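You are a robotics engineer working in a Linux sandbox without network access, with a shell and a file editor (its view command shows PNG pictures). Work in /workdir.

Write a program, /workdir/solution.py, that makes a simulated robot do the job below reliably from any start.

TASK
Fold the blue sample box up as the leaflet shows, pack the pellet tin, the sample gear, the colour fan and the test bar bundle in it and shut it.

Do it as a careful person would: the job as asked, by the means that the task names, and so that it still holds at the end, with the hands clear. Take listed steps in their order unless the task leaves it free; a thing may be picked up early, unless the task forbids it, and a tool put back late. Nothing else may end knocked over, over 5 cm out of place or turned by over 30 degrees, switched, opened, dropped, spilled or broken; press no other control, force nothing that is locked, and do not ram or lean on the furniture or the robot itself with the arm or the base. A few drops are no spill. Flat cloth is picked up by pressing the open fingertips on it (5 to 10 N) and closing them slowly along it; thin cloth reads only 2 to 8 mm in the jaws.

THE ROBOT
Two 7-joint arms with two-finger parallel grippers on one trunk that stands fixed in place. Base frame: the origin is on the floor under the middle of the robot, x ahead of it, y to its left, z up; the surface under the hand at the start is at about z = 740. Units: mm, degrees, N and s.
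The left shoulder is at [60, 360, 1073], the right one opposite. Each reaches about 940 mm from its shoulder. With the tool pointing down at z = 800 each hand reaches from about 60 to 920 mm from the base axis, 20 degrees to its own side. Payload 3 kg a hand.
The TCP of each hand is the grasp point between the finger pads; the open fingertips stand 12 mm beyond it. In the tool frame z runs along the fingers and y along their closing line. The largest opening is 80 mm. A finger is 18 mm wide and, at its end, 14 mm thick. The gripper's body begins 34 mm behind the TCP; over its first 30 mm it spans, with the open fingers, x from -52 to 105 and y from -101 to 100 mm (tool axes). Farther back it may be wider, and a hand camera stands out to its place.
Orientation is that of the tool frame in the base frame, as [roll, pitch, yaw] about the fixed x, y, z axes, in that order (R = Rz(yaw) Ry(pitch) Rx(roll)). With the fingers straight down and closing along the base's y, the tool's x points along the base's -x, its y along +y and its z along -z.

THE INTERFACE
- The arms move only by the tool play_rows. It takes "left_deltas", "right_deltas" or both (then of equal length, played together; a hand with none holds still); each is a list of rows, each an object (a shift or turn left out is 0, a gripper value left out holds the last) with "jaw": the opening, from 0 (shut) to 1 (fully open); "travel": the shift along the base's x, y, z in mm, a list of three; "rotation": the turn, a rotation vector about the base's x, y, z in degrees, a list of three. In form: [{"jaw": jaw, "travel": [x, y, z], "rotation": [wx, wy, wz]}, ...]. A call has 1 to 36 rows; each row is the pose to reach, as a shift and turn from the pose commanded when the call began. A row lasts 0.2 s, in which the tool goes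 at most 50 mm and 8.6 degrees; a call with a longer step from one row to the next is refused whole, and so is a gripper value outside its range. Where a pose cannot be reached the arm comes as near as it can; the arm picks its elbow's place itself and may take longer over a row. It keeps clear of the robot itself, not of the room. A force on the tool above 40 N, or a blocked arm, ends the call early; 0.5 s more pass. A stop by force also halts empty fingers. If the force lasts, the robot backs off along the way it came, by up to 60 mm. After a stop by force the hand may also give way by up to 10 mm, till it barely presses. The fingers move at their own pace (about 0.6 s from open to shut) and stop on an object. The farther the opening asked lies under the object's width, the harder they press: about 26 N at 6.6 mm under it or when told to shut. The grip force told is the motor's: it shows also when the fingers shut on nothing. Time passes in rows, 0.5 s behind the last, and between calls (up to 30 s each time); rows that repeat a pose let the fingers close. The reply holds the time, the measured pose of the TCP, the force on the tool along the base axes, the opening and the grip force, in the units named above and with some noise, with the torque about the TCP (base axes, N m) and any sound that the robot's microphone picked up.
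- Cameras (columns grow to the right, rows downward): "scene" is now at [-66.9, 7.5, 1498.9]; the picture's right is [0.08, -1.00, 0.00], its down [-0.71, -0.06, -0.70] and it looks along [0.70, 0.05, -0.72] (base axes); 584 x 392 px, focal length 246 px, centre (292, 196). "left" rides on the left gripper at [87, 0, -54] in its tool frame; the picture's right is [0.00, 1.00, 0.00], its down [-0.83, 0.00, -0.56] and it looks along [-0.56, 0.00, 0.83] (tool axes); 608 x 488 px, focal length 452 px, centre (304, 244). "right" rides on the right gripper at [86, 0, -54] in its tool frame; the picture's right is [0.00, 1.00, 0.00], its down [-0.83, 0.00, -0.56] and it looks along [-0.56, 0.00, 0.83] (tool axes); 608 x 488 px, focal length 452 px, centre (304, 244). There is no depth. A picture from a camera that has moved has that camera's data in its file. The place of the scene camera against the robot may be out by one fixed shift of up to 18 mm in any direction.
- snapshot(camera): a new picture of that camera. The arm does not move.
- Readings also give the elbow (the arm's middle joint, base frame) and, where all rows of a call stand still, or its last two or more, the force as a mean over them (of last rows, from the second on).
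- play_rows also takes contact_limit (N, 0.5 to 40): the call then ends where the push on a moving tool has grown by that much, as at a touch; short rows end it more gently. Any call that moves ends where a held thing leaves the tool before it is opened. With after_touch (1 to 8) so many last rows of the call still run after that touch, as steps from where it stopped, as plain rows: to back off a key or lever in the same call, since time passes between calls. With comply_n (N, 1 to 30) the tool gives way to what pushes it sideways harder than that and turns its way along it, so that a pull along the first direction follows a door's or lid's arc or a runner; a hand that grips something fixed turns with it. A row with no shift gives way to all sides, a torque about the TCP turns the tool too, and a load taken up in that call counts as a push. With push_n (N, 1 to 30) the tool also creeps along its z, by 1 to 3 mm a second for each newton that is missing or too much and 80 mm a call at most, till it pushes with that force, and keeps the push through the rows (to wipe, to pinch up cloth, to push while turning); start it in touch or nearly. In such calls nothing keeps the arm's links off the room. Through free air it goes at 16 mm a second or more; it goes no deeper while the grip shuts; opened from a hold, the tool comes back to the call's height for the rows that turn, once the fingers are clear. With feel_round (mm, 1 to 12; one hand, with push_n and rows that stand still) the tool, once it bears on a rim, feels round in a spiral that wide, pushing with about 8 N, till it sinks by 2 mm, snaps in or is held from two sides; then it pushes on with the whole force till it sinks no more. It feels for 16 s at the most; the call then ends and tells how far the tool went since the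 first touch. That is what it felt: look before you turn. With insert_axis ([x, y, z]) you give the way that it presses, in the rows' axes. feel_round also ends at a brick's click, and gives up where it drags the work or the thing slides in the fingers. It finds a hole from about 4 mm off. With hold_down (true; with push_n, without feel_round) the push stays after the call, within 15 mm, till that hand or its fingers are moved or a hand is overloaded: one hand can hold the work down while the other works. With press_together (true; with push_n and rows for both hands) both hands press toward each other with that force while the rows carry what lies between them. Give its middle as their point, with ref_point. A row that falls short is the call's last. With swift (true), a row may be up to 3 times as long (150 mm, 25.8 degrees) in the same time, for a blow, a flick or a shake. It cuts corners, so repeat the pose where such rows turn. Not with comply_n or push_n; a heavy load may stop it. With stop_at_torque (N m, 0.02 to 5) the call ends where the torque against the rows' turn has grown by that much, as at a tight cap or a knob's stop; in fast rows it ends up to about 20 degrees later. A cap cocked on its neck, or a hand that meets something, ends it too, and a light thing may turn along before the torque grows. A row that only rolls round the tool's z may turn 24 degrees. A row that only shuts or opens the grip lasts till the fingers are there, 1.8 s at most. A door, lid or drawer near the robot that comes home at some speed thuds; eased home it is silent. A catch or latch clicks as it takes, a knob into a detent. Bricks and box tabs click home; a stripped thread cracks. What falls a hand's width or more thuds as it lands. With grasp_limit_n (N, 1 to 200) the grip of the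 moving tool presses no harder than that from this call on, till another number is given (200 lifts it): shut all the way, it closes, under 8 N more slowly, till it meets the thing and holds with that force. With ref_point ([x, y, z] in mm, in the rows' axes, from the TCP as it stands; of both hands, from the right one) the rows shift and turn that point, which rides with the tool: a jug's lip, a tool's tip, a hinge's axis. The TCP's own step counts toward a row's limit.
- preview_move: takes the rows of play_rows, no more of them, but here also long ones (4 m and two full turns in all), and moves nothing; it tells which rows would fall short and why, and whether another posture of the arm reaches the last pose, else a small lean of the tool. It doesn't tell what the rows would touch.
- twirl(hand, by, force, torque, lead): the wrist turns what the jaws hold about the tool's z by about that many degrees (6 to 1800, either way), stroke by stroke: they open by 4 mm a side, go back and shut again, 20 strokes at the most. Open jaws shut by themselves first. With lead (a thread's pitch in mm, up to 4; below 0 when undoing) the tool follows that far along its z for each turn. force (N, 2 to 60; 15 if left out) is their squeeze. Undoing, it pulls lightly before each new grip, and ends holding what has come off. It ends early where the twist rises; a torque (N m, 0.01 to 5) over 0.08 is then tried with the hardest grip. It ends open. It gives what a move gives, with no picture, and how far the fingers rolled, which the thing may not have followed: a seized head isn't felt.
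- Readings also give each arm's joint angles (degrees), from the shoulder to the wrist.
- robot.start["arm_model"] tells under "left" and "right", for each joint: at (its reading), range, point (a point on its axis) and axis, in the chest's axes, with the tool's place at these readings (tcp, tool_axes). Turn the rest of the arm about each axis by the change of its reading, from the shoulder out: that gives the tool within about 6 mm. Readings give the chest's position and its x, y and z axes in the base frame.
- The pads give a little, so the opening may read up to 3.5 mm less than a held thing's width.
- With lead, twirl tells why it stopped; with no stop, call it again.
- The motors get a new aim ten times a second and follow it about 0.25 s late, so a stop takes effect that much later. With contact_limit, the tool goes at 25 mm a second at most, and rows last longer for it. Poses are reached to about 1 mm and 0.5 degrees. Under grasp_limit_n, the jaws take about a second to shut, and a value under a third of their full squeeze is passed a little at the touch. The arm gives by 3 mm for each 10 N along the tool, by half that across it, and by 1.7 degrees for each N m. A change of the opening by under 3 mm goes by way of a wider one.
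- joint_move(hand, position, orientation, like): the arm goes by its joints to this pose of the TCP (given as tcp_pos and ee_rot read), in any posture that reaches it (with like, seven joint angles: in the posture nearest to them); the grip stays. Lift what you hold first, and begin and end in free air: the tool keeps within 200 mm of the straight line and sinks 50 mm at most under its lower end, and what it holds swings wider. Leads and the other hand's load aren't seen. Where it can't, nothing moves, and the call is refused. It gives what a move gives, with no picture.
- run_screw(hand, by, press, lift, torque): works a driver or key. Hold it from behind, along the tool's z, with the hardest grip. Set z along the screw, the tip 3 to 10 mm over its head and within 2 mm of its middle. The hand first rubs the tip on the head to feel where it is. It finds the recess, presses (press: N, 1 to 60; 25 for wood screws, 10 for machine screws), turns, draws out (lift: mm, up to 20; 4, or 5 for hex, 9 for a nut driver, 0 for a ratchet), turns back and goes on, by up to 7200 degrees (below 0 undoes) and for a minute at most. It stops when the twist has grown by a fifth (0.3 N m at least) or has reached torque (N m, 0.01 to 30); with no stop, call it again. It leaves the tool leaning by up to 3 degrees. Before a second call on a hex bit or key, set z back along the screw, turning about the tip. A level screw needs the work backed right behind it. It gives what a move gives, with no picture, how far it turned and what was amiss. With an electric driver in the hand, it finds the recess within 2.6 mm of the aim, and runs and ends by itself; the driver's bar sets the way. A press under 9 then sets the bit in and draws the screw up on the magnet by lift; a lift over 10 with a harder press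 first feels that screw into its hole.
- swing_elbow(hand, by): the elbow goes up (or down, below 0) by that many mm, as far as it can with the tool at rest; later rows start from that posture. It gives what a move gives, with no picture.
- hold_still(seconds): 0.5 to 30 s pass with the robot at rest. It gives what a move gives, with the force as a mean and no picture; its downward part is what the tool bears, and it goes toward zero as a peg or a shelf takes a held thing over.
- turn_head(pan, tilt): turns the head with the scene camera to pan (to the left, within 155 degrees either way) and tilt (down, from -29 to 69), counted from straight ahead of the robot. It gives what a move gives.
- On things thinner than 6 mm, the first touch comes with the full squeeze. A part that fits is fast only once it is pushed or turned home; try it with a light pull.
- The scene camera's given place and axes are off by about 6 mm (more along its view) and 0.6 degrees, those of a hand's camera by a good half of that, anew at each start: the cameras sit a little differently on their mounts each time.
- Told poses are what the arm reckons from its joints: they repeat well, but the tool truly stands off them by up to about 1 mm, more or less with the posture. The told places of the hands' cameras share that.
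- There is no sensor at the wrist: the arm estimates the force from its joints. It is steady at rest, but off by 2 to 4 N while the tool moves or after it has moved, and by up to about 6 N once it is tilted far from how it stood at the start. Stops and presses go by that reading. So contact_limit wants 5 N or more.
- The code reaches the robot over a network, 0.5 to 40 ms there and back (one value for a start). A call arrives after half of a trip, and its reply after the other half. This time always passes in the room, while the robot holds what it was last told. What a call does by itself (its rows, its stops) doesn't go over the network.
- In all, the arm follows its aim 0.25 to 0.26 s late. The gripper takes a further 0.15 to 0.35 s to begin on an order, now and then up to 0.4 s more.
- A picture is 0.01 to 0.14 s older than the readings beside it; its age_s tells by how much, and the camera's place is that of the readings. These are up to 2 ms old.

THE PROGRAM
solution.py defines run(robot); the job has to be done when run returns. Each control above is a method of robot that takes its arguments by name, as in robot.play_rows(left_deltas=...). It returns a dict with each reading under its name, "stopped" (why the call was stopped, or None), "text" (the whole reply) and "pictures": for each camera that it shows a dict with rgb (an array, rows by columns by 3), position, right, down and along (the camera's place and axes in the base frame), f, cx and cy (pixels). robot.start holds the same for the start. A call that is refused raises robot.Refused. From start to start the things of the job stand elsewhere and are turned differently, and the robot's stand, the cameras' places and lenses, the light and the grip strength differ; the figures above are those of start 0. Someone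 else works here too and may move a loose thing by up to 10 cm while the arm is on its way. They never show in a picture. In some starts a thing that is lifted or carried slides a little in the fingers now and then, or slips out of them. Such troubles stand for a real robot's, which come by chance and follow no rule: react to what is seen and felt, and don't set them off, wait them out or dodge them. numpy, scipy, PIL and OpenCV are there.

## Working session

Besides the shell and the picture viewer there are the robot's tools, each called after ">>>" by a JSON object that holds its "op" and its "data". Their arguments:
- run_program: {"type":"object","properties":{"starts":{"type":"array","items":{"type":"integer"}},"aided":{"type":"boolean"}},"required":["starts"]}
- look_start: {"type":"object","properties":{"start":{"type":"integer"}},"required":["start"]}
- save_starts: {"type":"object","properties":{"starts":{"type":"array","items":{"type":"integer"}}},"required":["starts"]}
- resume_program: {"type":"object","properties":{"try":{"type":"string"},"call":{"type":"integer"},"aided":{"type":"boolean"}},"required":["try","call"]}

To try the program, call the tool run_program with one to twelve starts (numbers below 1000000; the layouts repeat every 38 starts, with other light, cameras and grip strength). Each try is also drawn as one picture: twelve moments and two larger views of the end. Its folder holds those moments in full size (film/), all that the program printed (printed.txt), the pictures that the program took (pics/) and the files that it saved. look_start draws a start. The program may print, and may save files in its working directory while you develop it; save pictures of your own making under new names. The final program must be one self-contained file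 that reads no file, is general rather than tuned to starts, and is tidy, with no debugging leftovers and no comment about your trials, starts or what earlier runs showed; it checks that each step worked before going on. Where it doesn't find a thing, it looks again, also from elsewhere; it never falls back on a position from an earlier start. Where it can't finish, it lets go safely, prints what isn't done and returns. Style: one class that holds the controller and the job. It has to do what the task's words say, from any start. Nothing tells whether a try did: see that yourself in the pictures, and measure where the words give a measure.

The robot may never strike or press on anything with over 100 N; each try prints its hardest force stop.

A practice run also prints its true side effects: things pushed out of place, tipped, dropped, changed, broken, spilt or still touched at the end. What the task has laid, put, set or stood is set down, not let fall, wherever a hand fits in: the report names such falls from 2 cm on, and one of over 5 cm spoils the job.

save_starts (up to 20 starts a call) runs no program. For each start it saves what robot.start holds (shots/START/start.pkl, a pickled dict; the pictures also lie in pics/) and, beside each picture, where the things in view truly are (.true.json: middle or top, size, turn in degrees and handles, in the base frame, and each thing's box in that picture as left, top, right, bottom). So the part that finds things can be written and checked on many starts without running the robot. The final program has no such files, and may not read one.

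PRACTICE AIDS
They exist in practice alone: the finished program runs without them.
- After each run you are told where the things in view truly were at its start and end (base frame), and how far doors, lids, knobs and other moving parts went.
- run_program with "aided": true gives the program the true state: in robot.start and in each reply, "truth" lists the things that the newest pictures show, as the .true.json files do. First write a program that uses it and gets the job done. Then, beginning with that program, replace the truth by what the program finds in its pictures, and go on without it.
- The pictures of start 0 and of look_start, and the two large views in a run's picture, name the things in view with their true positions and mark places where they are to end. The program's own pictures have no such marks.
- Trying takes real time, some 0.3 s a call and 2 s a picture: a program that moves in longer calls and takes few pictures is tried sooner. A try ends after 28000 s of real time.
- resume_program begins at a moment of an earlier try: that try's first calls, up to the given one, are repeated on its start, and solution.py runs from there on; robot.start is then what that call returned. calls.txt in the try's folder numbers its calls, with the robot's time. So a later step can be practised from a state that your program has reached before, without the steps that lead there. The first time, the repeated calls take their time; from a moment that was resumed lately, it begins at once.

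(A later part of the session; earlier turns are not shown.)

```bash
cd /workdir && cat ends.py && python ends.py 098 && ls runs/098_start176 runs/098_start176/film && cat runs/098_start176/printed.txt
```

```text
import sys,glob,cv2,numpy as np
T=[]
for d in sorted(glob.glob(f'runs/{sys.argv[1]}_*')):
    P=sorted(glob.glob(d+'/pics/*_right.png')+glob.glob(d+'/pics/*_right.jpg'))
    ims=[cv2.resize(cv2.imread(p)[110:470,120:490],(185,180),interpolation=cv2.INTER_AREA) for p in P[-2:]]
    im=np.hstack(ims); cv2.putText(im,d.split('start')[1],(4,16),0,0.55,(0,0,255),2); T.append(im)
T+=[T[0]*0]*(-len(T)%4)
cv2.imwrite('pics/m.png',np.vstack([np.hstack(T[i:i+4]) for i in range(0,len(T),4)]))
runs/098_start176:
calls.txt
film
film.png
pics
printed.txt
solution.py

runs/098_start176/film:
00_0s.png
01_50s.png
02_91s.png
03_143s.png
04_232s.png
05_336s.png
06_442s.png
07_578s.png
08_673s.png
09_756s.png
10_870s.png
11_988s.png
Interrupted: stopped in row 19 (left hand): the held thing left the tool; the commanded pose is now the measured one
The box is folded, packed and shut.
```

View /workdir/runs/098_start176/film.png

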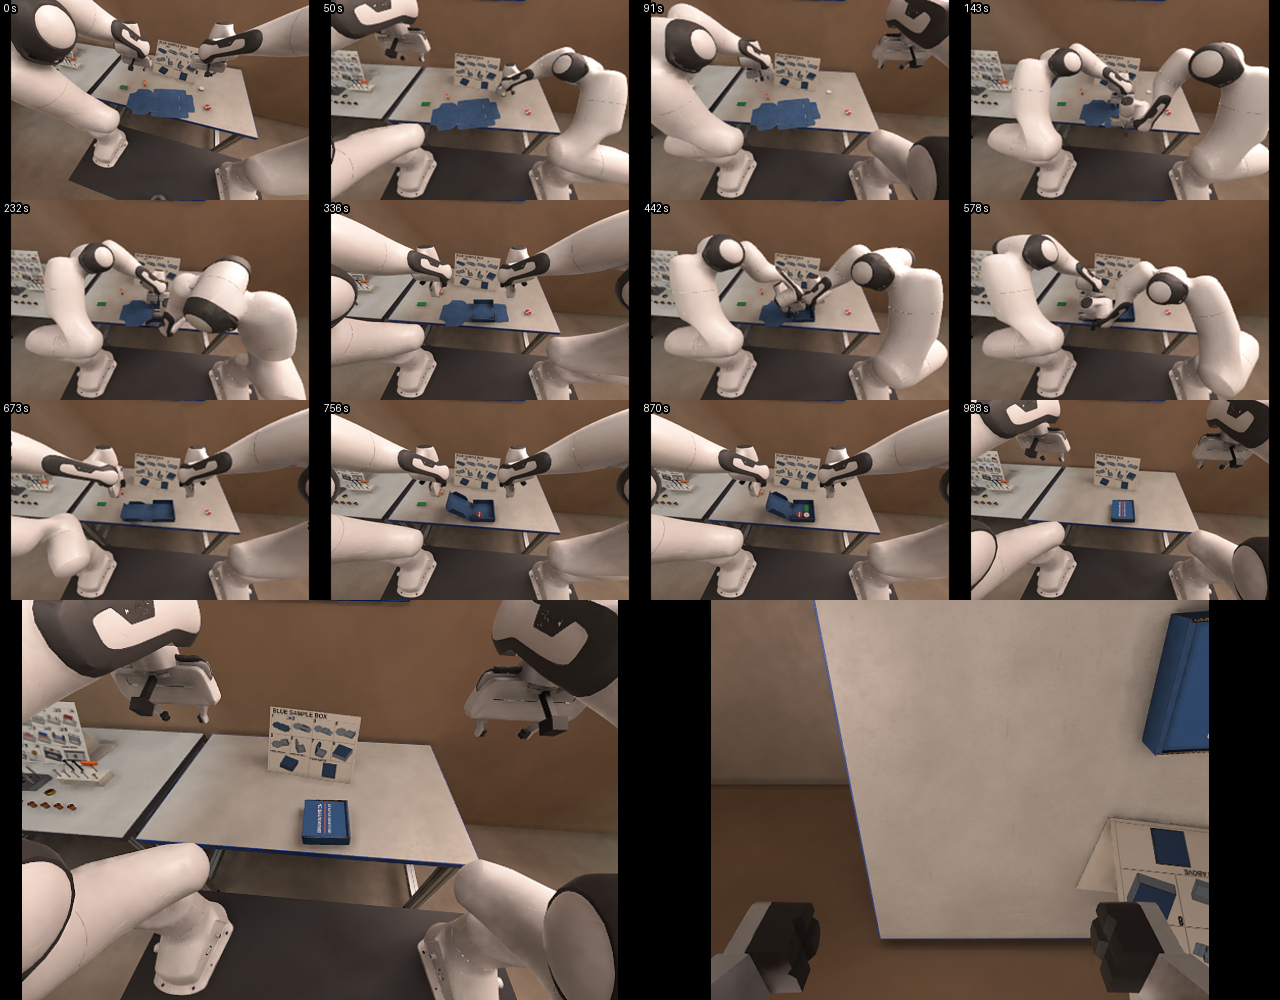

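View /workdir/pics/m.png

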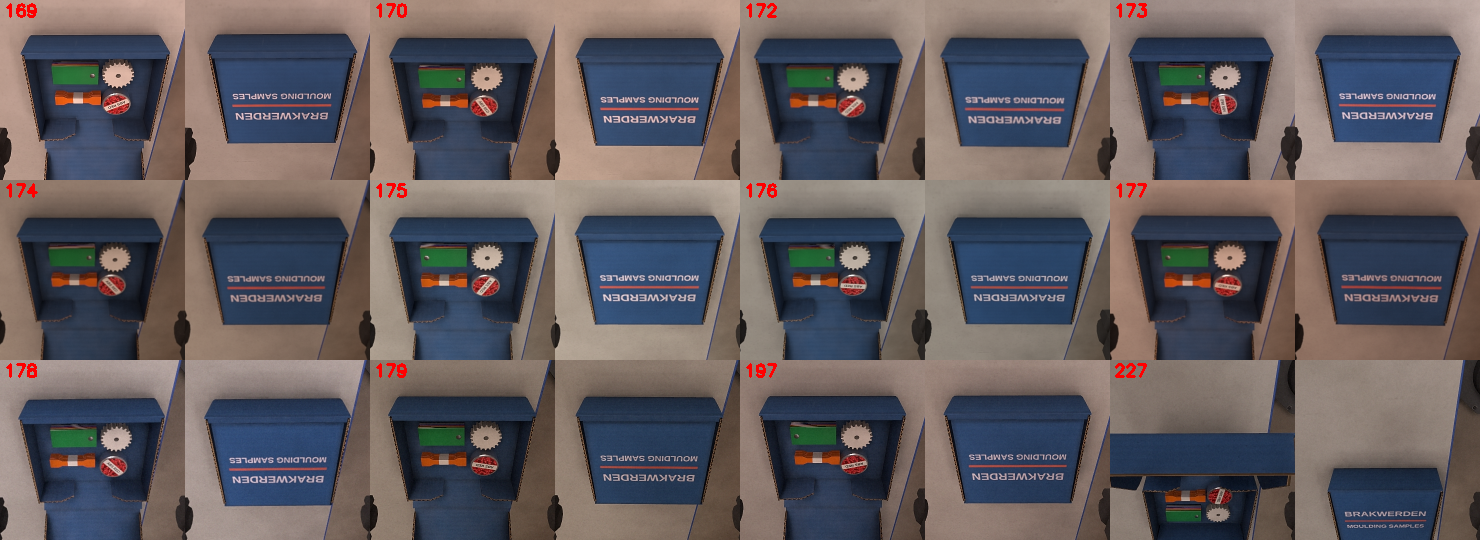

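>>> {"op": "run_program", "data": {"starts": [180,181,182,183,184,185,186,187,188,190,191,192]}}

```text
start 180: the program ran to its end; ended at 871 s after 387 calls; force stops 0; side effects: none; picture: runs/099_start180/film.png
truly, at the start (base frame, mm): blue sample box middle [528.0, -14.0, 741.0], turned -5.0 degrees; pellet tin middle [521.0, -314.0, 749.0], turned 5.0 degrees; blue sample box inside top [528.0, -12.0, 743.0], turned -5.0 degrees; sample gear middle [728.0, -138.0, 748.0], turned -20.0 degrees; colour fan middle [431.0, 408.0, 748.0], turned -123.0 degrees; test bar bundle middle [593.0, 422.0, 748.0], turned -51.0 degrees; blue sample box right front ear middle [635.0, -136.0, 741.0], turned to -0.0 degrees (shut 90.0, open 0.0); blue sample box lid flap middle [556.0, 307.0, 741.0], turned to 0.0 degrees (shut 90.0, open 0.0); blue sample box wall top middle [516.0, -155.0, 741.0], turned to -0.0 degrees (shut 90.0, open 0.0); blue sample box inner wall middle [513.0, -183.0, 741.0], turned to -0.0 degrees (shut 90.0, open 0.0); blue sample box front wall middle [518.0, -126.0, 741.0], turned to -0.0 degrees (shut 90.0, open 0.0); blue sample box right side middle [645.0, -24.0, 741.0], turned to 0.0 degrees (shut 90.0, open 0.0); blue sample box lid middle [547.0, 204.0, 741.0], turned to 0.0 degrees (shut 90.0, open 0.0); blue sample box right lid wing middle [654.0, 199.0, 741.0], turned to 0.0 degrees (shut 90.0, open 0.0); blue sample box left lid wing middle [441.0, 217.0, 741.0], turned to 0.0 degrees (shut 90.0, open 0.0); leaflet middle [836.0, 185.0, 873.0], turned -87.0 degrees
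truly, at the end (base frame, mm): blue sample box inside top [481.0, 7.0, 743.0], turned 1.0 degrees
truly, parts that move: blue sample box right front ear turns from 90 (shut) to 0 (open) degrees: -0 at the start, -57 to 154.5 on the way, 89.6 at the end; blue sample box lid flap turns from 90 (shut) to 0 (open) degrees: 0 at the start, -0.6 to 105.3 on the way, 85.1 at the end; blue sample box wall top turns from 90 (shut) to 0 (open) degrees: -0 at the start, -0.1 to 99.5 on the way, 89.2 at the end; blue sample box inner wall turns from 90 (shut) to 0 (open) degrees: -0 at the start, -0 to 108.5 on the way, 90 at the end; blue sample box front wall turns from 90 (shut) to 0 (open) degrees: -0 at the start, -0 to 90.5 on the way, 89.4 at the end; blue sample box right side turns from 90 (shut) to 0 (open) degrees: 0 at the start, 0 to 154.2 on the way, 90.1 at the end; blue sample box lid turns from 90 (shut) to 0 (open) degrees: 0 at the start, -2.5 to 94.6 on the way, 94.6 at the end; blue sample box right lid wing turns from 90 (shut) to 0 (open) degrees: 0 at the start, -0.1 to 163 on the way, 97.1 at the end
The box is folded, packed and shut.

start 181: the program ran to its end; ended at 923 s after 426 calls; force stops 0; side effects: none; picture: runs/099_start181/film.png
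truly, at the start (base frame, mm): blue sample box middle [663.0, 106.0, 741.0], turned -6.0 degrees; pellet tin middle [558.0, -281.0, 749.0], turned -65.0 degrees; blue sample box inside top [663.0, 108.0, 743.0], turned -6.0 degrees; sample gear middle [732.0, -174.0, 748.0], turned -147.0 degrees; colour fan middle [495.0, 438.0, 748.0], turned 93.0 degrees; test bar bundle middle [869.0, 430.0, 748.0], turned 93.0 degrees; blue sample box left back ear middle [558.0, 229.0, 741.0], turned to 0.0 degrees (shut 90.0, open 0.0); blue sample box left lid wing middle [579.0, 338.0, 741.0], turned to 0.0 degrees (shut 90.0, open 0.0); blue sample box left front ear middle [535.0, 6.0, 741.0], turned to -0.0 degrees (shut 90.0, open 0.0); blue sample box inner wall middle [646.0, -63.0, 741.0], turned to -0.0 degrees (shut 90.0, open 0.0); blue sample box back wall middle [675.0, 218.0, 741.0], turned to -0.0 degrees (shut 90.0, open 0.0); blue sample box lid middle [685.0, 324.0, 741.0], turned to 0.0 degrees (shut 90.0, open 0.0); blue sample box wall top middle [649.0, -35.0, 741.0], turned to -0.0 degrees (shut 90.0, open 0.0); blue sample box left side middle [547.0, 118.0, 741.0], turned to 0.0 degrees (shut 90.0, open 0.0); blue sample box front wall middle [652.0, -6.0, 741.0], turned to -0.0 degrees (shut 90.0, open 0.0); blue sample box lid flap middle [696.0, 426.0, 741.0], turned to 0.0 degrees (shut 90.0, open 0.0)
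truly, at the end (base frame, mm): blue sample box middle [560.0, 22.0, 741.0], turned 2.0 degrees
truly, parts that move: blue sample box left back ear turns from 90 (shut) to 0 (open) degrees: 0 at the start, -57.4 to 157 on the way, 89.6 at the end; blue sample box left lid wing turns from 90 (shut) to 0 (open) degrees: 0 at the start, -0.1 to 160.9 on the way, 95.6 at the end; blue sample box left front ear turns from 90 (shut) to 0 (open) degrees: -0 at the start, -52.3 to 155.7 on the way, 89.6 at the end; blue sample box inner wall turns from 90 (shut) to 0 (open) degrees: -0 at the start, -0 to 111 on the way, 91.2 at the end; blue sample box back wall turns from 90 (shut) to 0 (open) degrees: -0 at the start, -0.9 to 90.5 on the way, 87.7 at the end; blue sample box lid turns from 90 (shut) to 0 (open) degrees: 0 at the start, -2.5 to 94.6 on the way, 94.6 at the end; blue sample box wall top turns from 90 (shut) to 0 (open) degrees: -0 at the start, -0.1 to 98.9 on the way, 88 at the end; blue sample box left side turns from 90 (shut) to 0 (open) degrees: 0 at the start, 0 to 154.3 on the way, 89.6 at the end
The box is folded, packed and shut.

start 182: the program ran to its end; ended at 973 s after 450 calls; force stops 0; side effects: none; picture: runs/099_start182/film.png
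truly, at the start (base frame, mm): blue sample box middle [572.0, -90.0, 741.0], turned -9.0 degrees; pellet tin middle [516.0, -336.0, 749.0], turned -167.0 degrees; blue sample box inside top [572.0, -88.0, 743.0], turned -9.0 degrees; sample gear middle [432.0, -473.0, 748.0], turned 121.0 degrees; colour fan middle [408.0, 228.0, 748.0], turned -98.0 degrees; test bar bundle middle [568.0, 374.0, 748.0], turned 26.0 degrees; blue sample box lid flap middle [620.0, 228.0, 741.0], turned to 0.0 degrees (shut 90.0, open 0.0); blue sample box lid middle [605.0, 127.0, 741.0], turned to 0.0 degrees (shut 90.0, open 0.0); blue sample box left front ear middle [439.0, -184.0, 741.0], turned to -0.0 degrees (shut 90.0, open 0.0); blue sample box inner wall middle [547.0, -258.0, 741.0], turned to -0.0 degrees (shut 90.0, open 0.0); blue sample box wall top middle [551.0, -230.0, 741.0], turned to -0.0 degrees (shut 90.0, open 0.0); blue sample box front wall middle [555.0, -201.0, 741.0], turned to -0.0 degrees (shut 90.0, open 0.0); blue sample box right lid wing middle [711.0, 114.0, 741.0], turned to 0.0 degrees (shut 90.0, open 0.0); blue sample box left lid wing middle [500.0, 146.0, 741.0], turned to 0.0 degrees (shut 90.0, open 0.0); blue sample box back wall middle [589.0, 21.0, 741.0], turned to -0.0 degrees (shut 90.0, open 0.0); blue sample box left side middle [456.0, -72.0, 741.0], turned to 0.0 degrees (shut 90.0, open 0.0)
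truly, at the end (base frame, mm): blue sample box middle [514.0, 16.0, 741.0], turned 3.0 degrees; blue sample box inside top [514.0, 17.0, 743.0], turned 3.0 degrees
truly, parts that move: blue sample box lid flap turns from 90 (shut) to 0 (open) degrees: 0 at the start, -0.5 to 105.6 on the way, 85.1 at the end; blue sample box lid turns from 90 (shut) to 0 (open) degrees: 0 at the start, -2.5 to 94.6 on the way, 94.6 at the end; blue sample box left front ear turns from 90 (shut) to 0 (open) degrees: -0 at the start, -52.1 to 155 on the way, 89.6 at the end; blue sample box inner wall turns from 90 (shut) to 0 (open) degrees: -0 at the start, -2.2 to 108.8 on the way, 90.7 at the end; blue sample box wall top turns from 90 (shut) to 0 (open) degrees: -0 at the start, -0.2 to 97.8 on the way, 88.5 at the end; blue sample box front wall turns from 90 (shut) to 0 (open) degrees: -0 at the start, -0 to 91.1 on the way, 89.4 at the end; blue sample box right lid wing turns from 90 (shut) to 0 (open) degrees: 0 at the start, -0.1 to 160.6 on the way, 95.5 at the end; blue sample box left lid wing turns from 90 (shut) to 0 (open) degrees: 0 at the start, 0 to 160.1 on the way, 95.2 at the end
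Interrupted: stopped in row 21 (left hand): the held thing left the tool; the commanded pose is now the measured one
The box is folded, packed and shut.

start 183: the program ran to its end; ended at 950 s after 438 calls; force stops 0; side effects: none; picture: runs/099_start183/film.png
truly, at the start (base frame, mm): blue sample box middle [667.0, -35.0, 741.0], turned 31.0 degrees; pellet tin middle [617.0, -287.0, 749.0], turned 4.0 degrees; blue sample box inside top [666.0, -34.0, 743.0], turned 31.0 degrees; sample gear middle [486.0, -230.0, 748.0], turned 148.0 degrees; colour fan middle [556.0, 403.0, 748.0], turned -134.0 degrees; test bar bundle middle [671.0, 375.0, 748.0], turned -102.0 degrees; blue sample box lid middle [555.0, 153.0, 741.0], turned to 0.0 degrees (shut 90.0, open 0.0); blue sample box lid flap middle [503.0, 241.0, 741.0], turned to 0.0 degrees (shut 90.0, open 0.0); blue sample box right lid wing middle [645.0, 211.0, 741.0], turned to 0.0 degrees (shut 90.0, open 0.0); blue sample box left lid wing middle [462.0, 101.0, 741.0], turned to 0.0 degrees (shut 90.0, open 0.0); blue sample box back wall middle [610.0, 61.0, 741.0], turned to -0.0 degrees (shut 90.0, open 0.0); blue sample box right back ear middle [711.0, 121.0, 741.0], turned to 0.0 degrees (shut 90.0, open 0.0); blue sample box left front ear middle [624.0, -192.0, 741.0], turned to -0.0 degrees (shut 90.0, open 0.0); blue sample box left back ear middle [510.0, 1.0, 741.0], turned to 0.0 degrees (shut 90.0, open 0.0); blue sample box front wall middle [725.0, -132.0, 741.0], turned to -0.0 degrees (shut 90.0, open 0.0); blue sample box wall top middle [739.0, -157.0, 741.0], turned to -0.0 degrees (shut 90.0, open 0.0)
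truly, at the end (base frame, mm): blue sample box middle [550.0, 1.0, 741.0], turned 1.0 degrees
truly, parts that move: blue sample box lid turns from 90 (shut) to 0 (open) degrees: 0 at the start, -2.5 to 94.6 on the way, 94.6 at the end; blue sample box lid flap turns from 90 (shut) to 0 (open) degrees: 0 at the start, -0.5 to 104.3 on the way, 85.2 at the end; blue sample box right lid wing turns from 90 (shut) to 0 (open) degrees: 0 at the start, 0 to 162.4 on the way, 96.6 at the end; blue sample box left lid wing turns from 90 (shut) to 0 (open) degrees: 0 at the start, -0.3 to 162.5 on the way, 96.6 at the end; blue sample box back wall turns from 90 (shut) to 0 (open) degrees: -0 at the start, -1.4 to 90.6 on the way, 87.7 at the end; blue sample box right back ear turns from 90 (shut) to 0 (open) degrees: 0 at the start, -54.5 to 158.5 on the way, 89.8 at the end; blue sample box left front ear turns from 90 (shut) to 0 (open) degrees: -0 at the start, -51.9 to 156 on the way, 89.6 at the end; blue sample box left back ear turns from 90 (shut) to 0 (open) degrees: 0 at the start, -56.7 to 158.6 on the way, 89.8 at the end
Interrupted: the colour fan wasn't where it had been seen
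The box is folded, packed and shut.

start 184: the program ran to its end; ended at 913 s after 416 calls; force stops 0; side effects: none; picture: runs/099_start184/film.png
truly, at the start (base frame, mm): blue sample box middle [617.0, -140.0, 741.0], turned 15.0 degrees; pellet tin middle [706.0, -424.0, 749.0], turned 20.0 degrees; blue sample box inside top [617.0, -139.0, 743.0], turned 15.0 degrees; sample gear middle [463.0, -390.0, 748.0], turned 58.0 degrees; colour fan middle [699.0, 349.0, 748.0], turned 80.0 degrees; test bar bundle middle [771.0, 148.0, 748.0], turned 41.0 degrees; blue sample box left front ear middle [533.0, -279.0, 741.0], turned to -0.0 degrees (shut 90.0, open 0.0); blue sample box inner wall middle [660.0, -304.0, 741.0], turned to -0.0 degrees (shut 90.0, open 0.0); blue sample box lid flap middle [535.0, 171.0, 741.0], turned to 0.0 degrees (shut 90.0, open 0.0); blue sample box wall top middle [653.0, -277.0, 741.0], turned to -0.0 degrees (shut 90.0, open 0.0); blue sample box lid middle [562.0, 72.0, 741.0], turned to 0.0 degrees (shut 90.0, open 0.0); blue sample box front wall middle [646.0, -249.0, 741.0], turned to -0.0 degrees (shut 90.0, open 0.0); blue sample box left lid wing middle [457.0, 48.0, 741.0], turned to 0.0 degrees (shut 90.0, open 0.0); blue sample box right lid wing middle [664.0, 102.0, 741.0], turned to 0.0 degrees (shut 90.0, open 0.0); blue sample box left side middle [504.0, -170.0, 741.0], turned to 0.0 degrees (shut 90.0, open 0.0); blue sample box back wall middle [589.0, -32.0, 741.0], turned to -0.0 degrees (shut 90.0, open 0.0)
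truly, at the end (base frame, mm): blue sample box inside top [503.0, 8.0, 743.0], turned 3.0 degrees
truly, parts that move: blue sample box left front ear turns from 90 (shut) to 0 (open) degrees: -0 at the start, -53 to 156.8 on the way, 89.6 at the end; blue sample box inner wall turns from 90 (shut) to 0 (open) degrees: -0 at the start, -0 to 109.8 on the way, 90.7 at the end; blue sample box lid flap turns from 90 (shut) to 0 (open) degrees: 0 at the start, -0.7 to 104.8 on the way, 85.1 at the end; blue sample box wall top turns from 90 (shut) to 0 (open) degrees: -0 at the start, -0.1 to 99.9 on the way, 88.5 at the end; blue sample box lid turns from 90 (shut) to 0 (open) degrees: 0 at the start, -2.5 to 94.6 on the way, 94.6 at the end; blue sample box front wall turns from 90 (shut) to 0 (open) degrees: -0 at the start, -0 to 90.5 on the way, 89.4 at the end; blue sample box left lid wing turns from 90 (shut) to 0 (open) degrees: 0 at the start, -0.5 to 161.6 on the way, 95.9 at the end; blue sample box right lid wing turns from 90 (shut) to 0 (open) degrees: 0 at the start, -0.1 to 162.4 on the way, 95.9 at the end
The box is folded, packed and shut.

start 185: the program ran to its end; ended at 876 s after 411 calls; force stops 0; side effects: none; picture: runs/099_start185/film.png
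truly, at the start (base frame, mm): blue sample box middle [649.0, 9.0, 741.0], turned -11.0 degrees; pellet tin middle [690.0, -294.0, 749.0], turned -109.0 degrees; blue sample box inside top [650.0, 11.0, 743.0], turned -11.0 degrees; sample gear middle [564.0, -274.0, 748.0], turned 106.0 degrees; colour fan middle [552.0, 353.0, 748.0], turned -121.0 degrees; test bar bundle middle [748.0, 428.0, 748.0], turned -107.0 degrees; blue sample box inner wall middle [618.0, -157.0, 741.0], turned to -0.0 degrees (shut 90.0, open 0.0); blue sample box left lid wing middle [585.0, 248.0, 741.0], turned to 0.0 degrees (shut 90.0, open 0.0); blue sample box wall top middle [624.0, -130.0, 741.0], turned to -0.0 degrees (shut 90.0, open 0.0); blue sample box left front ear middle [514.0, -80.0, 741.0], turned to -0.0 degrees (shut 90.0, open 0.0); blue sample box front wall middle [629.0, -101.0, 741.0], turned to -0.0 degrees (shut 90.0, open 0.0); blue sample box left back ear middle [555.0, 141.0, 741.0], turned to 0.0 degrees (shut 90.0, open 0.0); blue sample box lid middle [690.0, 225.0, 741.0], turned to 0.0 degrees (shut 90.0, open 0.0); blue sample box lid flap middle [709.0, 325.0, 741.0], turned to 0.0 degrees (shut 90.0, open 0.0); blue sample box right front ear middle [744.0, -123.0, 741.0], turned to -0.0 degrees (shut 90.0, open 0.0); blue sample box back wall middle [670.0, 120.0, 741.0], turned to -0.0 degrees (shut 90.0, open 0.0)
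truly, at the end (base frame, mm): blue sample box middle [594.0, 8.0, 741.0], turned 2.0 degrees
truly, parts that move: blue sample box inner wall turns from 90 (shut) to 0 (open) degrees: -0 at the start, -0 to 108 on the way, 90.1 at the end; blue sample box left lid wing turns from 90 (shut) to 0 (open) degrees: 0 at the start, -0.8 to 163.4 on the way, 97.1 at the end; blue sample box wall top turns from 90 (shut) to 0 (open) degrees: -0 at the start, -0.1 to 98.9 on the way, 89.1 at the end; blue sample box left front ear turns from 90 (shut) to 0 (open) degrees: -0 at the start, -52.3 to 156.4 on the way, 89.6 at the end; blue sample box front wall turns from 90 (shut) to 0 (open) degrees: -0 at the start, -0.1 to 90.5 on the way, 89.4 at the end; blue sample box left back ear turns from 90 (shut) to 0 (open) degrees: 0 at the start, -57.9 to 160.2 on the way, 89.9 at the end; blue sample box lid turns from 90 (shut) to 0 (open) degrees: 0 at the start, -2.5 to 94.6 on the way, 94.6 at the end; blue sample box lid flap turns from 90 (shut) to 0 (open) degrees: 0 at the start, -0.3 to 102.7 on the way, 85.1 at the end
The box is folded, packed and shut.

start 186: the program ran to its end; ended at 899 s after 408 calls; force stops 0; side effects: none; picture: runs/099_start186/film.png
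truly, at the start (base frame, mm): blue sample box middle [501.0, -25.0, 741.0], turned -10.0 degrees; pellet tin middle [512.0, -294.0, 749.0], turned 150.0 degrees; blue sample box inside top [501.0, -23.0, 743.0], turned -10.0 degrees; sample gear middle [422.0, -341.0, 748.0], turned -7.0 degrees; colour fan middle [380.0, 318.0, 748.0], turned 101.0 degrees; test bar bundle middle [596.0, 424.0, 748.0], turned -85.0 degrees; blue sample box right front ear middle [596.0, -157.0, 741.0], turned to -0.0 degrees (shut 90.0, open 0.0); blue sample box inner wall middle [470.0, -192.0, 741.0], turned to -0.0 degrees (shut 90.0, open 0.0); blue sample box wall top middle [475.0, -164.0, 741.0], turned to -0.0 degrees (shut 90.0, open 0.0); blue sample box front wall middle [481.0, -135.0, 741.0], turned to -0.0 degrees (shut 90.0, open 0.0); blue sample box lid middle [540.0, 191.0, 741.0], turned to 0.0 degrees (shut 90.0, open 0.0); blue sample box lid flap middle [559.0, 292.0, 741.0], turned to 0.0 degrees (shut 90.0, open 0.0); blue sample box left lid wing middle [436.0, 213.0, 741.0], turned to 0.0 degrees (shut 90.0, open 0.0); blue sample box right side middle [616.0, -46.0, 741.0], turned to 0.0 degrees (shut 90.0, open 0.0); blue sample box right lid wing middle [646.0, 175.0, 741.0], turned to 0.0 degrees (shut 90.0, open 0.0); blue sample box back wall middle [521.0, 86.0, 741.0], turned to -0.0 degrees (shut 90.0, open 0.0)
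truly, at the end (base frame, mm): blue sample box middle [457.0, 9.0, 741.0], turned 1.0 degrees
truly, parts that move: blue sample box right front ear turns from 90 (shut) to 0 (open) degrees: -0 at the start, -57.3 to 156.2 on the way, 89.6 at the end; blue sample box inner wall turns from 90 (shut) to 0 (open) degrees: -0 at the start, -0 to 109.6 on the way, 90.1 at the end; blue sample box wall top turns from 90 (shut) to 0 (open) degrees: -0 at the start, -0.1 to 100.6 on the way, 89.2 at the end; blue sample box front wall turns from 90 (shut) to 0 (open) degrees: -0 at the start, -0 to 90.5 on the way, 89.4 at the end; blue sample box lid turns from 90 (shut) to 0 (open) degrees: 0 at the start, -2.5 to 94.3 on the way, 94.3 at the end; blue sample box lid flap turns from 90 (shut) to 0 (open) degrees: 0 at the start, -0.4 to 104.6 on the way, 85.4 at the end; blue sample box left lid wing turns from 90 (shut) to 0 (open) degrees: 0 at the start, -0.1 to 162.3 on the way, 96.6 at the end; blue sample box right side turns from 90 (shut) to 0 (open) degrees: 0 at the start, 0 to 154.3 on the way, 90.2 at the end
The box is folded, packed and shut.

start 187: the program ran to its end; ended at 873 s after 392 calls; force stops 0; side effects: none; picture: runs/099_start187/film.png
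truly, at the start (base frame, mm): blue sample box middle [550.0, -38.0, 741.0], turned -4.0 degrees; pellet tin middle [578.0, -322.0, 749.0], turned -131.0 degrees; blue sample box inside top [550.0, -37.0, 743.0], turned -4.0 degrees; sample gear middle [651.0, -425.0, 748.0], turned 154.0 degrees; colour fan middle [658.0, 387.0, 748.0], turned 57.0 degrees; test bar bundle middle [522.0, 367.0, 748.0], turned -136.0 degrees; blue sample box left lid wing middle [458.0, 191.0, 741.0], turned to 0.0 degrees (shut 90.0, open 0.0); blue sample box lid middle [564.0, 180.0, 741.0], turned to 0.0 degrees (shut 90.0, open 0.0); blue sample box back wall middle [557.0, 74.0, 741.0], turned to -0.0 degrees (shut 90.0, open 0.0); blue sample box left back ear middle [440.0, 81.0, 741.0], turned to 0.0 degrees (shut 90.0, open 0.0); blue sample box lid flap middle [571.0, 283.0, 741.0], turned to 0.0 degrees (shut 90.0, open 0.0); blue sample box inner wall middle [538.0, -208.0, 741.0], turned to -0.0 degrees (shut 90.0, open 0.0); blue sample box right lid wing middle [671.0, 177.0, 741.0], turned to 0.0 degrees (shut 90.0, open 0.0); blue sample box wall top middle [540.0, -179.0, 741.0], turned to -0.0 degrees (shut 90.0, open 0.0); blue sample box front wall middle [542.0, -150.0, 741.0], turned to -0.0 degrees (shut 90.0, open 0.0); blue sample box right back ear middle [674.0, 65.0, 741.0], turned to 0.0 degrees (shut 90.0, open 0.0)
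truly, at the end (base frame, mm): blue sample box middle [511.0, 12.0, 741.0], turned 2.0 degrees
truly, parts that move: blue sample box left lid wing turns from 90 (shut) to 0 (open) degrees: 0 at the start, -0.1 to 162.4 on the way, 96.6 at the end; blue sample box lid turns from 90 (shut) to 0 (open) degrees: 0 at the start, -2.6 to 94.6 on the way, 94.6 at the end; blue sample box back wall turns from 90 (shut) to 0 (open) degrees: -0 at the start, -0.6 to 90.6 on the way, 87.7 at the end; blue sample box left back ear turns from 90 (shut) to 0 (open) degrees: 0 at the start, -58.6 to 159.1 on the way, 89.6 at the end; blue sample box lid flap turns from 90 (shut) to 0 (open) degrees: 0 at the start, -0.3 to 103.4 on the way, 85.1 at the end; blue sample box inner wall turns from 90 (shut) to 0 (open) degrees: -0 at the start, -0 to 108.2 on the way, 90.4 at the end; blue sample box right lid wing turns from 90 (shut) to 0 (open) degrees: 0 at the start, -0.1 to 161.4 on the way, 95.9 at the end; blue sample box wall top turns from 90 (shut) to 0 (open) degrees: -0 at the start, -0.1 to 98.8 on the way, 88.9 at the end
The box is folded, packed and shut.

start 188: the program ran to its end; ended at 899 s after 406 calls; force stops 0; side effects: none; picture: runs/099_start188/film.png
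truly, at the start (base frame, mm): blue sample box middle [607.0, 82.0, 741.0], turned 9.0 degrees; pellet tin middle [610.0, -198.0, 749.0], turned -112.0 degrees; blue sample box inside top [607.0, 83.0, 743.0], turned 9.0 degrees; sample gear middle [670.0, -313.0, 748.0], turned 43.0 degrees; colour fan middle [543.0, 497.0, 748.0], turned 124.0 degrees; test bar bundle middle [760.0, 473.0, 748.0], turned -167.0 degrees; blue sample box inner wall middle [633.0, -86.0, 741.0], turned to -0.0 degrees (shut 90.0, open 0.0); blue sample box wall top middle [628.0, -58.0, 741.0], turned to -0.0 degrees (shut 90.0, open 0.0); blue sample box front wall middle [624.0, -29.0, 741.0], turned to -0.0 degrees (shut 90.0, open 0.0); blue sample box left lid wing middle [467.0, 285.0, 741.0], turned to 0.0 degrees (shut 90.0, open 0.0); blue sample box right front ear middle [740.0, -12.0, 741.0], turned to -0.0 degrees (shut 90.0, open 0.0); blue sample box left front ear middle [508.0, -47.0, 741.0], turned to -0.0 degrees (shut 90.0, open 0.0); blue sample box lid middle [573.0, 298.0, 741.0], turned to 0.0 degrees (shut 90.0, open 0.0); blue sample box left back ear middle [474.0, 174.0, 741.0], turned to 0.0 degrees (shut 90.0, open 0.0); blue sample box lid flap middle [558.0, 400.0, 741.0], turned to 0.0 degrees (shut 90.0, open 0.0); blue sample box back wall middle [590.0, 193.0, 741.0], turned to -0.0 degrees (shut 90.0, open 0.0)
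truly, at the end (base frame, mm): blue sample box middle [548.0, 13.0, 741.0], turned 1.0 degrees; blue sample box inside top [548.0, 15.0, 743.0], turned 1.0 degrees
truly, parts that move: blue sample box inner wall turns from 90 (shut) to 0 (open) degrees: -0 at the start, -2.4 to 108 on the way, 91.3 at the end; blue sample box wall top turns from 90 (shut) to 0 (open) degrees: -0 at the start, -0 to 97 on the way, 87.9 at the end; blue sample box front wall turns from 90 (shut) to 0 (open) degrees: -0 at the start, -0.4 to 91 on the way, 89.4 at the end; blue sample box left lid wing turns from 90 (shut) to 0 (open) degrees: 0 at the start, -0.2 to 158.9 on the way, 94.5 at the end; blue sample box right front ear turns from 90 (shut) to 0 (open) degrees: -0 at the start, -52.7 to 154.7 on the way, 89.6 at the end; blue sample box left front ear turns from 90 (shut) to 0 (open) degrees: -0 at the start, -53.2 to 155.8 on the way, 89.6 at the end; blue sample box lid turns from 90 (shut) to 0 (open) degrees: 0 at the start, -2.5 to 94.6 on the way, 94.6 at the end; blue sample box left back ear turns from 90 (shut) to 0 (open) degrees: 0 at the start, -57.4 to 159.7 on the way, 89.5 at the end
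The box is folded, packed and shut.

start 190: the program ran to its end; ended at 902 s after 419 calls; force stops 0; side effects: none; picture: runs/099_start190/film.png
truly, at the start (base frame, mm): blue sample box middle [618.0, 35.0, 741.0], turned 16.0 degrees; pellet tin middle [589.0, -271.0, 749.0], turned -36.0 degrees; blue sample box inside top [617.0, 37.0, 743.0], turned 16.0 degrees; sample gear middle [726.0, -230.0, 748.0], turned 174.0 degrees; colour fan middle [639.0, 438.0, 748.0], turned -140.0 degrees; test bar bundle middle [752.0, 361.0, 748.0], turned -43.0 degrees; blue sample box left front ear middle [536.0, -105.0, 741.0], turned to -0.0 degrees (shut 90.0, open 0.0); blue sample box left side middle [505.0, 3.0, 741.0], turned to 0.0 degrees (shut 90.0, open 0.0); blue sample box wall top middle [657.0, -101.0, 741.0], turned to -0.0 degrees (shut 90.0, open 0.0); blue sample box front wall middle [649.0, -73.0, 741.0], turned to -0.0 degrees (shut 90.0, open 0.0); blue sample box inner wall middle [664.0, -128.0, 741.0], turned to 0.0 degrees (shut 90.0, open 0.0); blue sample box lid flap middle [530.0, 345.0, 741.0], turned to 0.0 degrees (shut 90.0, open 0.0); blue sample box left lid wing middle [454.0, 220.0, 741.0], turned to 0.0 degrees (shut 90.0, open 0.0); blue sample box lid middle [558.0, 246.0, 741.0], turned to 0.0 degrees (shut 90.0, open 0.0); blue sample box right lid wing middle [660.0, 278.0, 741.0], turned to 0.0 degrees (shut 90.0, open 0.0); blue sample box left back ear middle [475.0, 111.0, 741.0], turned to 0.0 degrees (shut 90.0, open 0.0)
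truly, at the end (base frame, mm): blue sample box middle [597.0, 5.0, 741.0], turned 1.0 degrees
truly, parts that move: blue sample box left front ear turns from 90 (shut) to 0 (open) degrees: -0 at the start, -53.5 to 153.8 on the way, 89.6 at the end; blue sample box left side turns from 90 (shut) to 0 (open) degrees: 0 at the start, -0.1 to 154.3 on the way, 89.7 at the end; blue sample box wall top turns from 90 (shut) to 0 (open) degrees: -0 at the start, -0.1 to 98.9 on the way, 88 at the end; blue sample box front wall turns from 90 (shut) to 0 (open) degrees: -0 at the start, -0 to 90.5 on the way, 89.4 at the end; blue sample box inner wall turns from 90 (shut) to 0 (open) degrees: 0 at the start, 0 to 109 on the way, 91.2 at the end; blue sample box lid flap turns from 90 (shut) to 0 (open) degrees: 0 at the start, -0.4 to 102.6 on the way, 85.1 at the end; blue sample box left lid wing turns from 90 (shut) to 0 (open) degrees: 0 at the start, -0.7 to 163 on the way, 96.9 at the end; blue sample box lid turns from 90 (shut) to 0 (open) degrees: 0 at the start, -2.5 to 94.6 on the way, 94.6 at the end
The box is folded, packed and shut.

start 191: the program ran to its end; ended at 906 s after 419 calls; force stops 0; side effects: none; picture: runs/099_start191/film.png
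truly, at the start (base frame, mm): blue sample box middle [583.0, -43.0, 741.0], turned -9.0 degrees; pellet tin middle [528.0, -331.0, 749.0], turned 38.0 degrees; blue sample box inside top [584.0, -42.0, 743.0], turned -9.0 degrees; sample gear middle [747.0, -253.0, 748.0], turned -10.0 degrees; colour fan middle [467.0, 320.0, 748.0], turned 173.0 degrees; test bar bundle middle [750.0, 389.0, 748.0], turned 115.0 degrees; blue sample box lid middle [619.0, 173.0, 741.0], turned to 0.0 degrees (shut 90.0, open 0.0); blue sample box inner wall middle [555.0, -211.0, 741.0], turned to -0.0 degrees (shut 90.0, open 0.0); blue sample box lid flap middle [636.0, 274.0, 741.0], turned to 0.0 degrees (shut 90.0, open 0.0); blue sample box wall top middle [560.0, -182.0, 741.0], turned to -0.0 degrees (shut 90.0, open 0.0); blue sample box left lid wing middle [515.0, 194.0, 741.0], turned to 0.0 degrees (shut 90.0, open 0.0); blue sample box right front ear middle [680.0, -173.0, 741.0], turned to -0.0 degrees (shut 90.0, open 0.0); blue sample box front wall middle [565.0, -154.0, 741.0], turned to -0.0 degrees (shut 90.0, open 0.0); blue sample box right lid wing middle [725.0, 159.0, 741.0], turned to 0.0 degrees (shut 90.0, open 0.0); blue sample box back wall middle [602.0, 68.0, 741.0], turned to -0.0 degrees (shut 90.0, open 0.0); blue sample box left back ear middle [486.0, 86.0, 741.0], turned to 0.0 degrees (shut 90.0, open 0.0)
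truly, at the end (base frame, mm): blue sample box middle [546.0, 14.0, 741.0], turned 1.0 degrees
truly, parts that move: blue sample box lid turns from 90 (shut) to 0 (open) degrees: 0 at the start, -2.5 to 94.5 on the way, 94.5 at the end; blue sample box inner wall turns from 90 (shut) to 0 (open) degrees: -0 at the start, -2.4 to 107.9 on the way, 90.2 at the end; blue sample box lid flap turns from 90 (shut) to 0 (open) degrees: 0 at the start, -0.2 to 103 on the way, 85.2 at the end; blue sample box wall top turns from 90 (shut) to 0 (open) degrees: -0 at the start, -0.1 to 97.8 on the way, 89.1 at the end; blue sample box left lid wing turns from 90 (shut) to 0 (open) degrees: 0 at the start, 0 to 160.9 on the way, 95.7 at the end; blue sample box right front ear turns from 90 (shut) to 0 (open) degrees: -0 at the start, -56.2 to 158 on the way, 89.6 at the end; blue sample box front wall turns from 90 (shut) to 0 (open) degrees: -0 at the start, -0 to 90.8 on the way, 89.4 at the end; blue sample box right lid wing turns from 90 (shut) to 0 (open) degrees: 0 at the start, -0.1 to 161.8 on the way, 96.2 at the end
The box is folded, packed and shut.

start 192: the program ran to its end; ended at 846 s after 379 calls; force stops 0; side effects: none; picture: runs/099_start192/film.png
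truly, at the start (base frame, mm): blue sample box middle [649.0, -116.0, 741.0], turned 22.0 degrees; pellet tin middle [486.0, -369.0, 749.0], turned 80.0 degrees; blue sample box inside top [648.0, -114.0, 743.0], turned 22.0 degrees; sample gear middle [752.0, -430.0, 748.0], turned 95.0 degrees; colour fan middle [627.0, 333.0, 748.0], turned -12.0 degrees; test bar bundle middle [489.0, 279.0, 748.0], turned -143.0 degrees; blue sample box left front ear middle [583.0, -264.0, 741.0], turned to -0.0 degrees (shut 90.0, open 0.0); blue sample box left side middle [540.0, -160.0, 741.0], turned to 0.0 degrees (shut 90.0, open 0.0); blue sample box lid flap middle [528.0, 182.0, 741.0], turned to 0.0 degrees (shut 90.0, open 0.0); blue sample box left back ear middle [499.0, -56.0, 741.0], turned to 0.0 degrees (shut 90.0, open 0.0); blue sample box lid middle [566.0, 88.0, 741.0], turned to 0.0 degrees (shut 90.0, open 0.0); blue sample box right lid wing middle [664.0, 131.0, 741.0], turned to 0.0 degrees (shut 90.0, open 0.0); blue sample box front wall middle [691.0, -220.0, 741.0], turned to -0.0 degrees (shut 90.0, open 0.0); blue sample box wall top middle [702.0, -246.0, 741.0], turned to -0.0 degrees (shut 90.0, open 0.0); blue sample box inner wall middle [713.0, -273.0, 741.0], turned to 0.0 degrees (shut 90.0, open 0.0); blue sample box left lid wing middle [466.0, 50.0, 741.0], turned to 0.0 degrees (shut 90.0, open 0.0)
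truly, at the end (base frame, mm): 
truly, parts that move: blue sample box left front ear turns from 90 (shut) to 0 (open) degrees: -0 at the start, -52.5 to 156.2 on the way, 89.6 at the end; blue sample box left side turns from 90 (shut) to 0 (open) degrees: 0 at the start, 0 to 154.4 on the way, 89.7 at the end; blue sample box lid flap turns from 90 (shut) to 0 (open) degrees: 0 at the start, -0.8 to 104 on the way, 85.1 at the end; blue sample box left back ear turns from 90 (shut) to 0 (open) degrees: 0 at the start, -57.7 to 160.2 on the way, 90.5 at the end; blue sample box lid turns from 90 (shut) to 0 (open) degrees: 0 at the start, -2.5 to 94.6 on the way, 94.6 at the end; blue sample box right lid wing turns from 90 (shut) to 0 (open) degrees: 0 at the start, 0 to 160.9 on the way, 95.4 at the end; blue sample box front wall turns from 90 (shut) to 0 (open) degrees: -0 at the start, -0 to 90.5 on the way, 89.4 at the end; blue sample box wall top turns from 90 (shut) to 0 (open) degrees: -0 at the start, -0.1 to 98.2 on the way, 89 at the end
The box is folded, packed and shut.
```

```bash
cd /workdir && python ends.py 099
```

```text
(no output)
```

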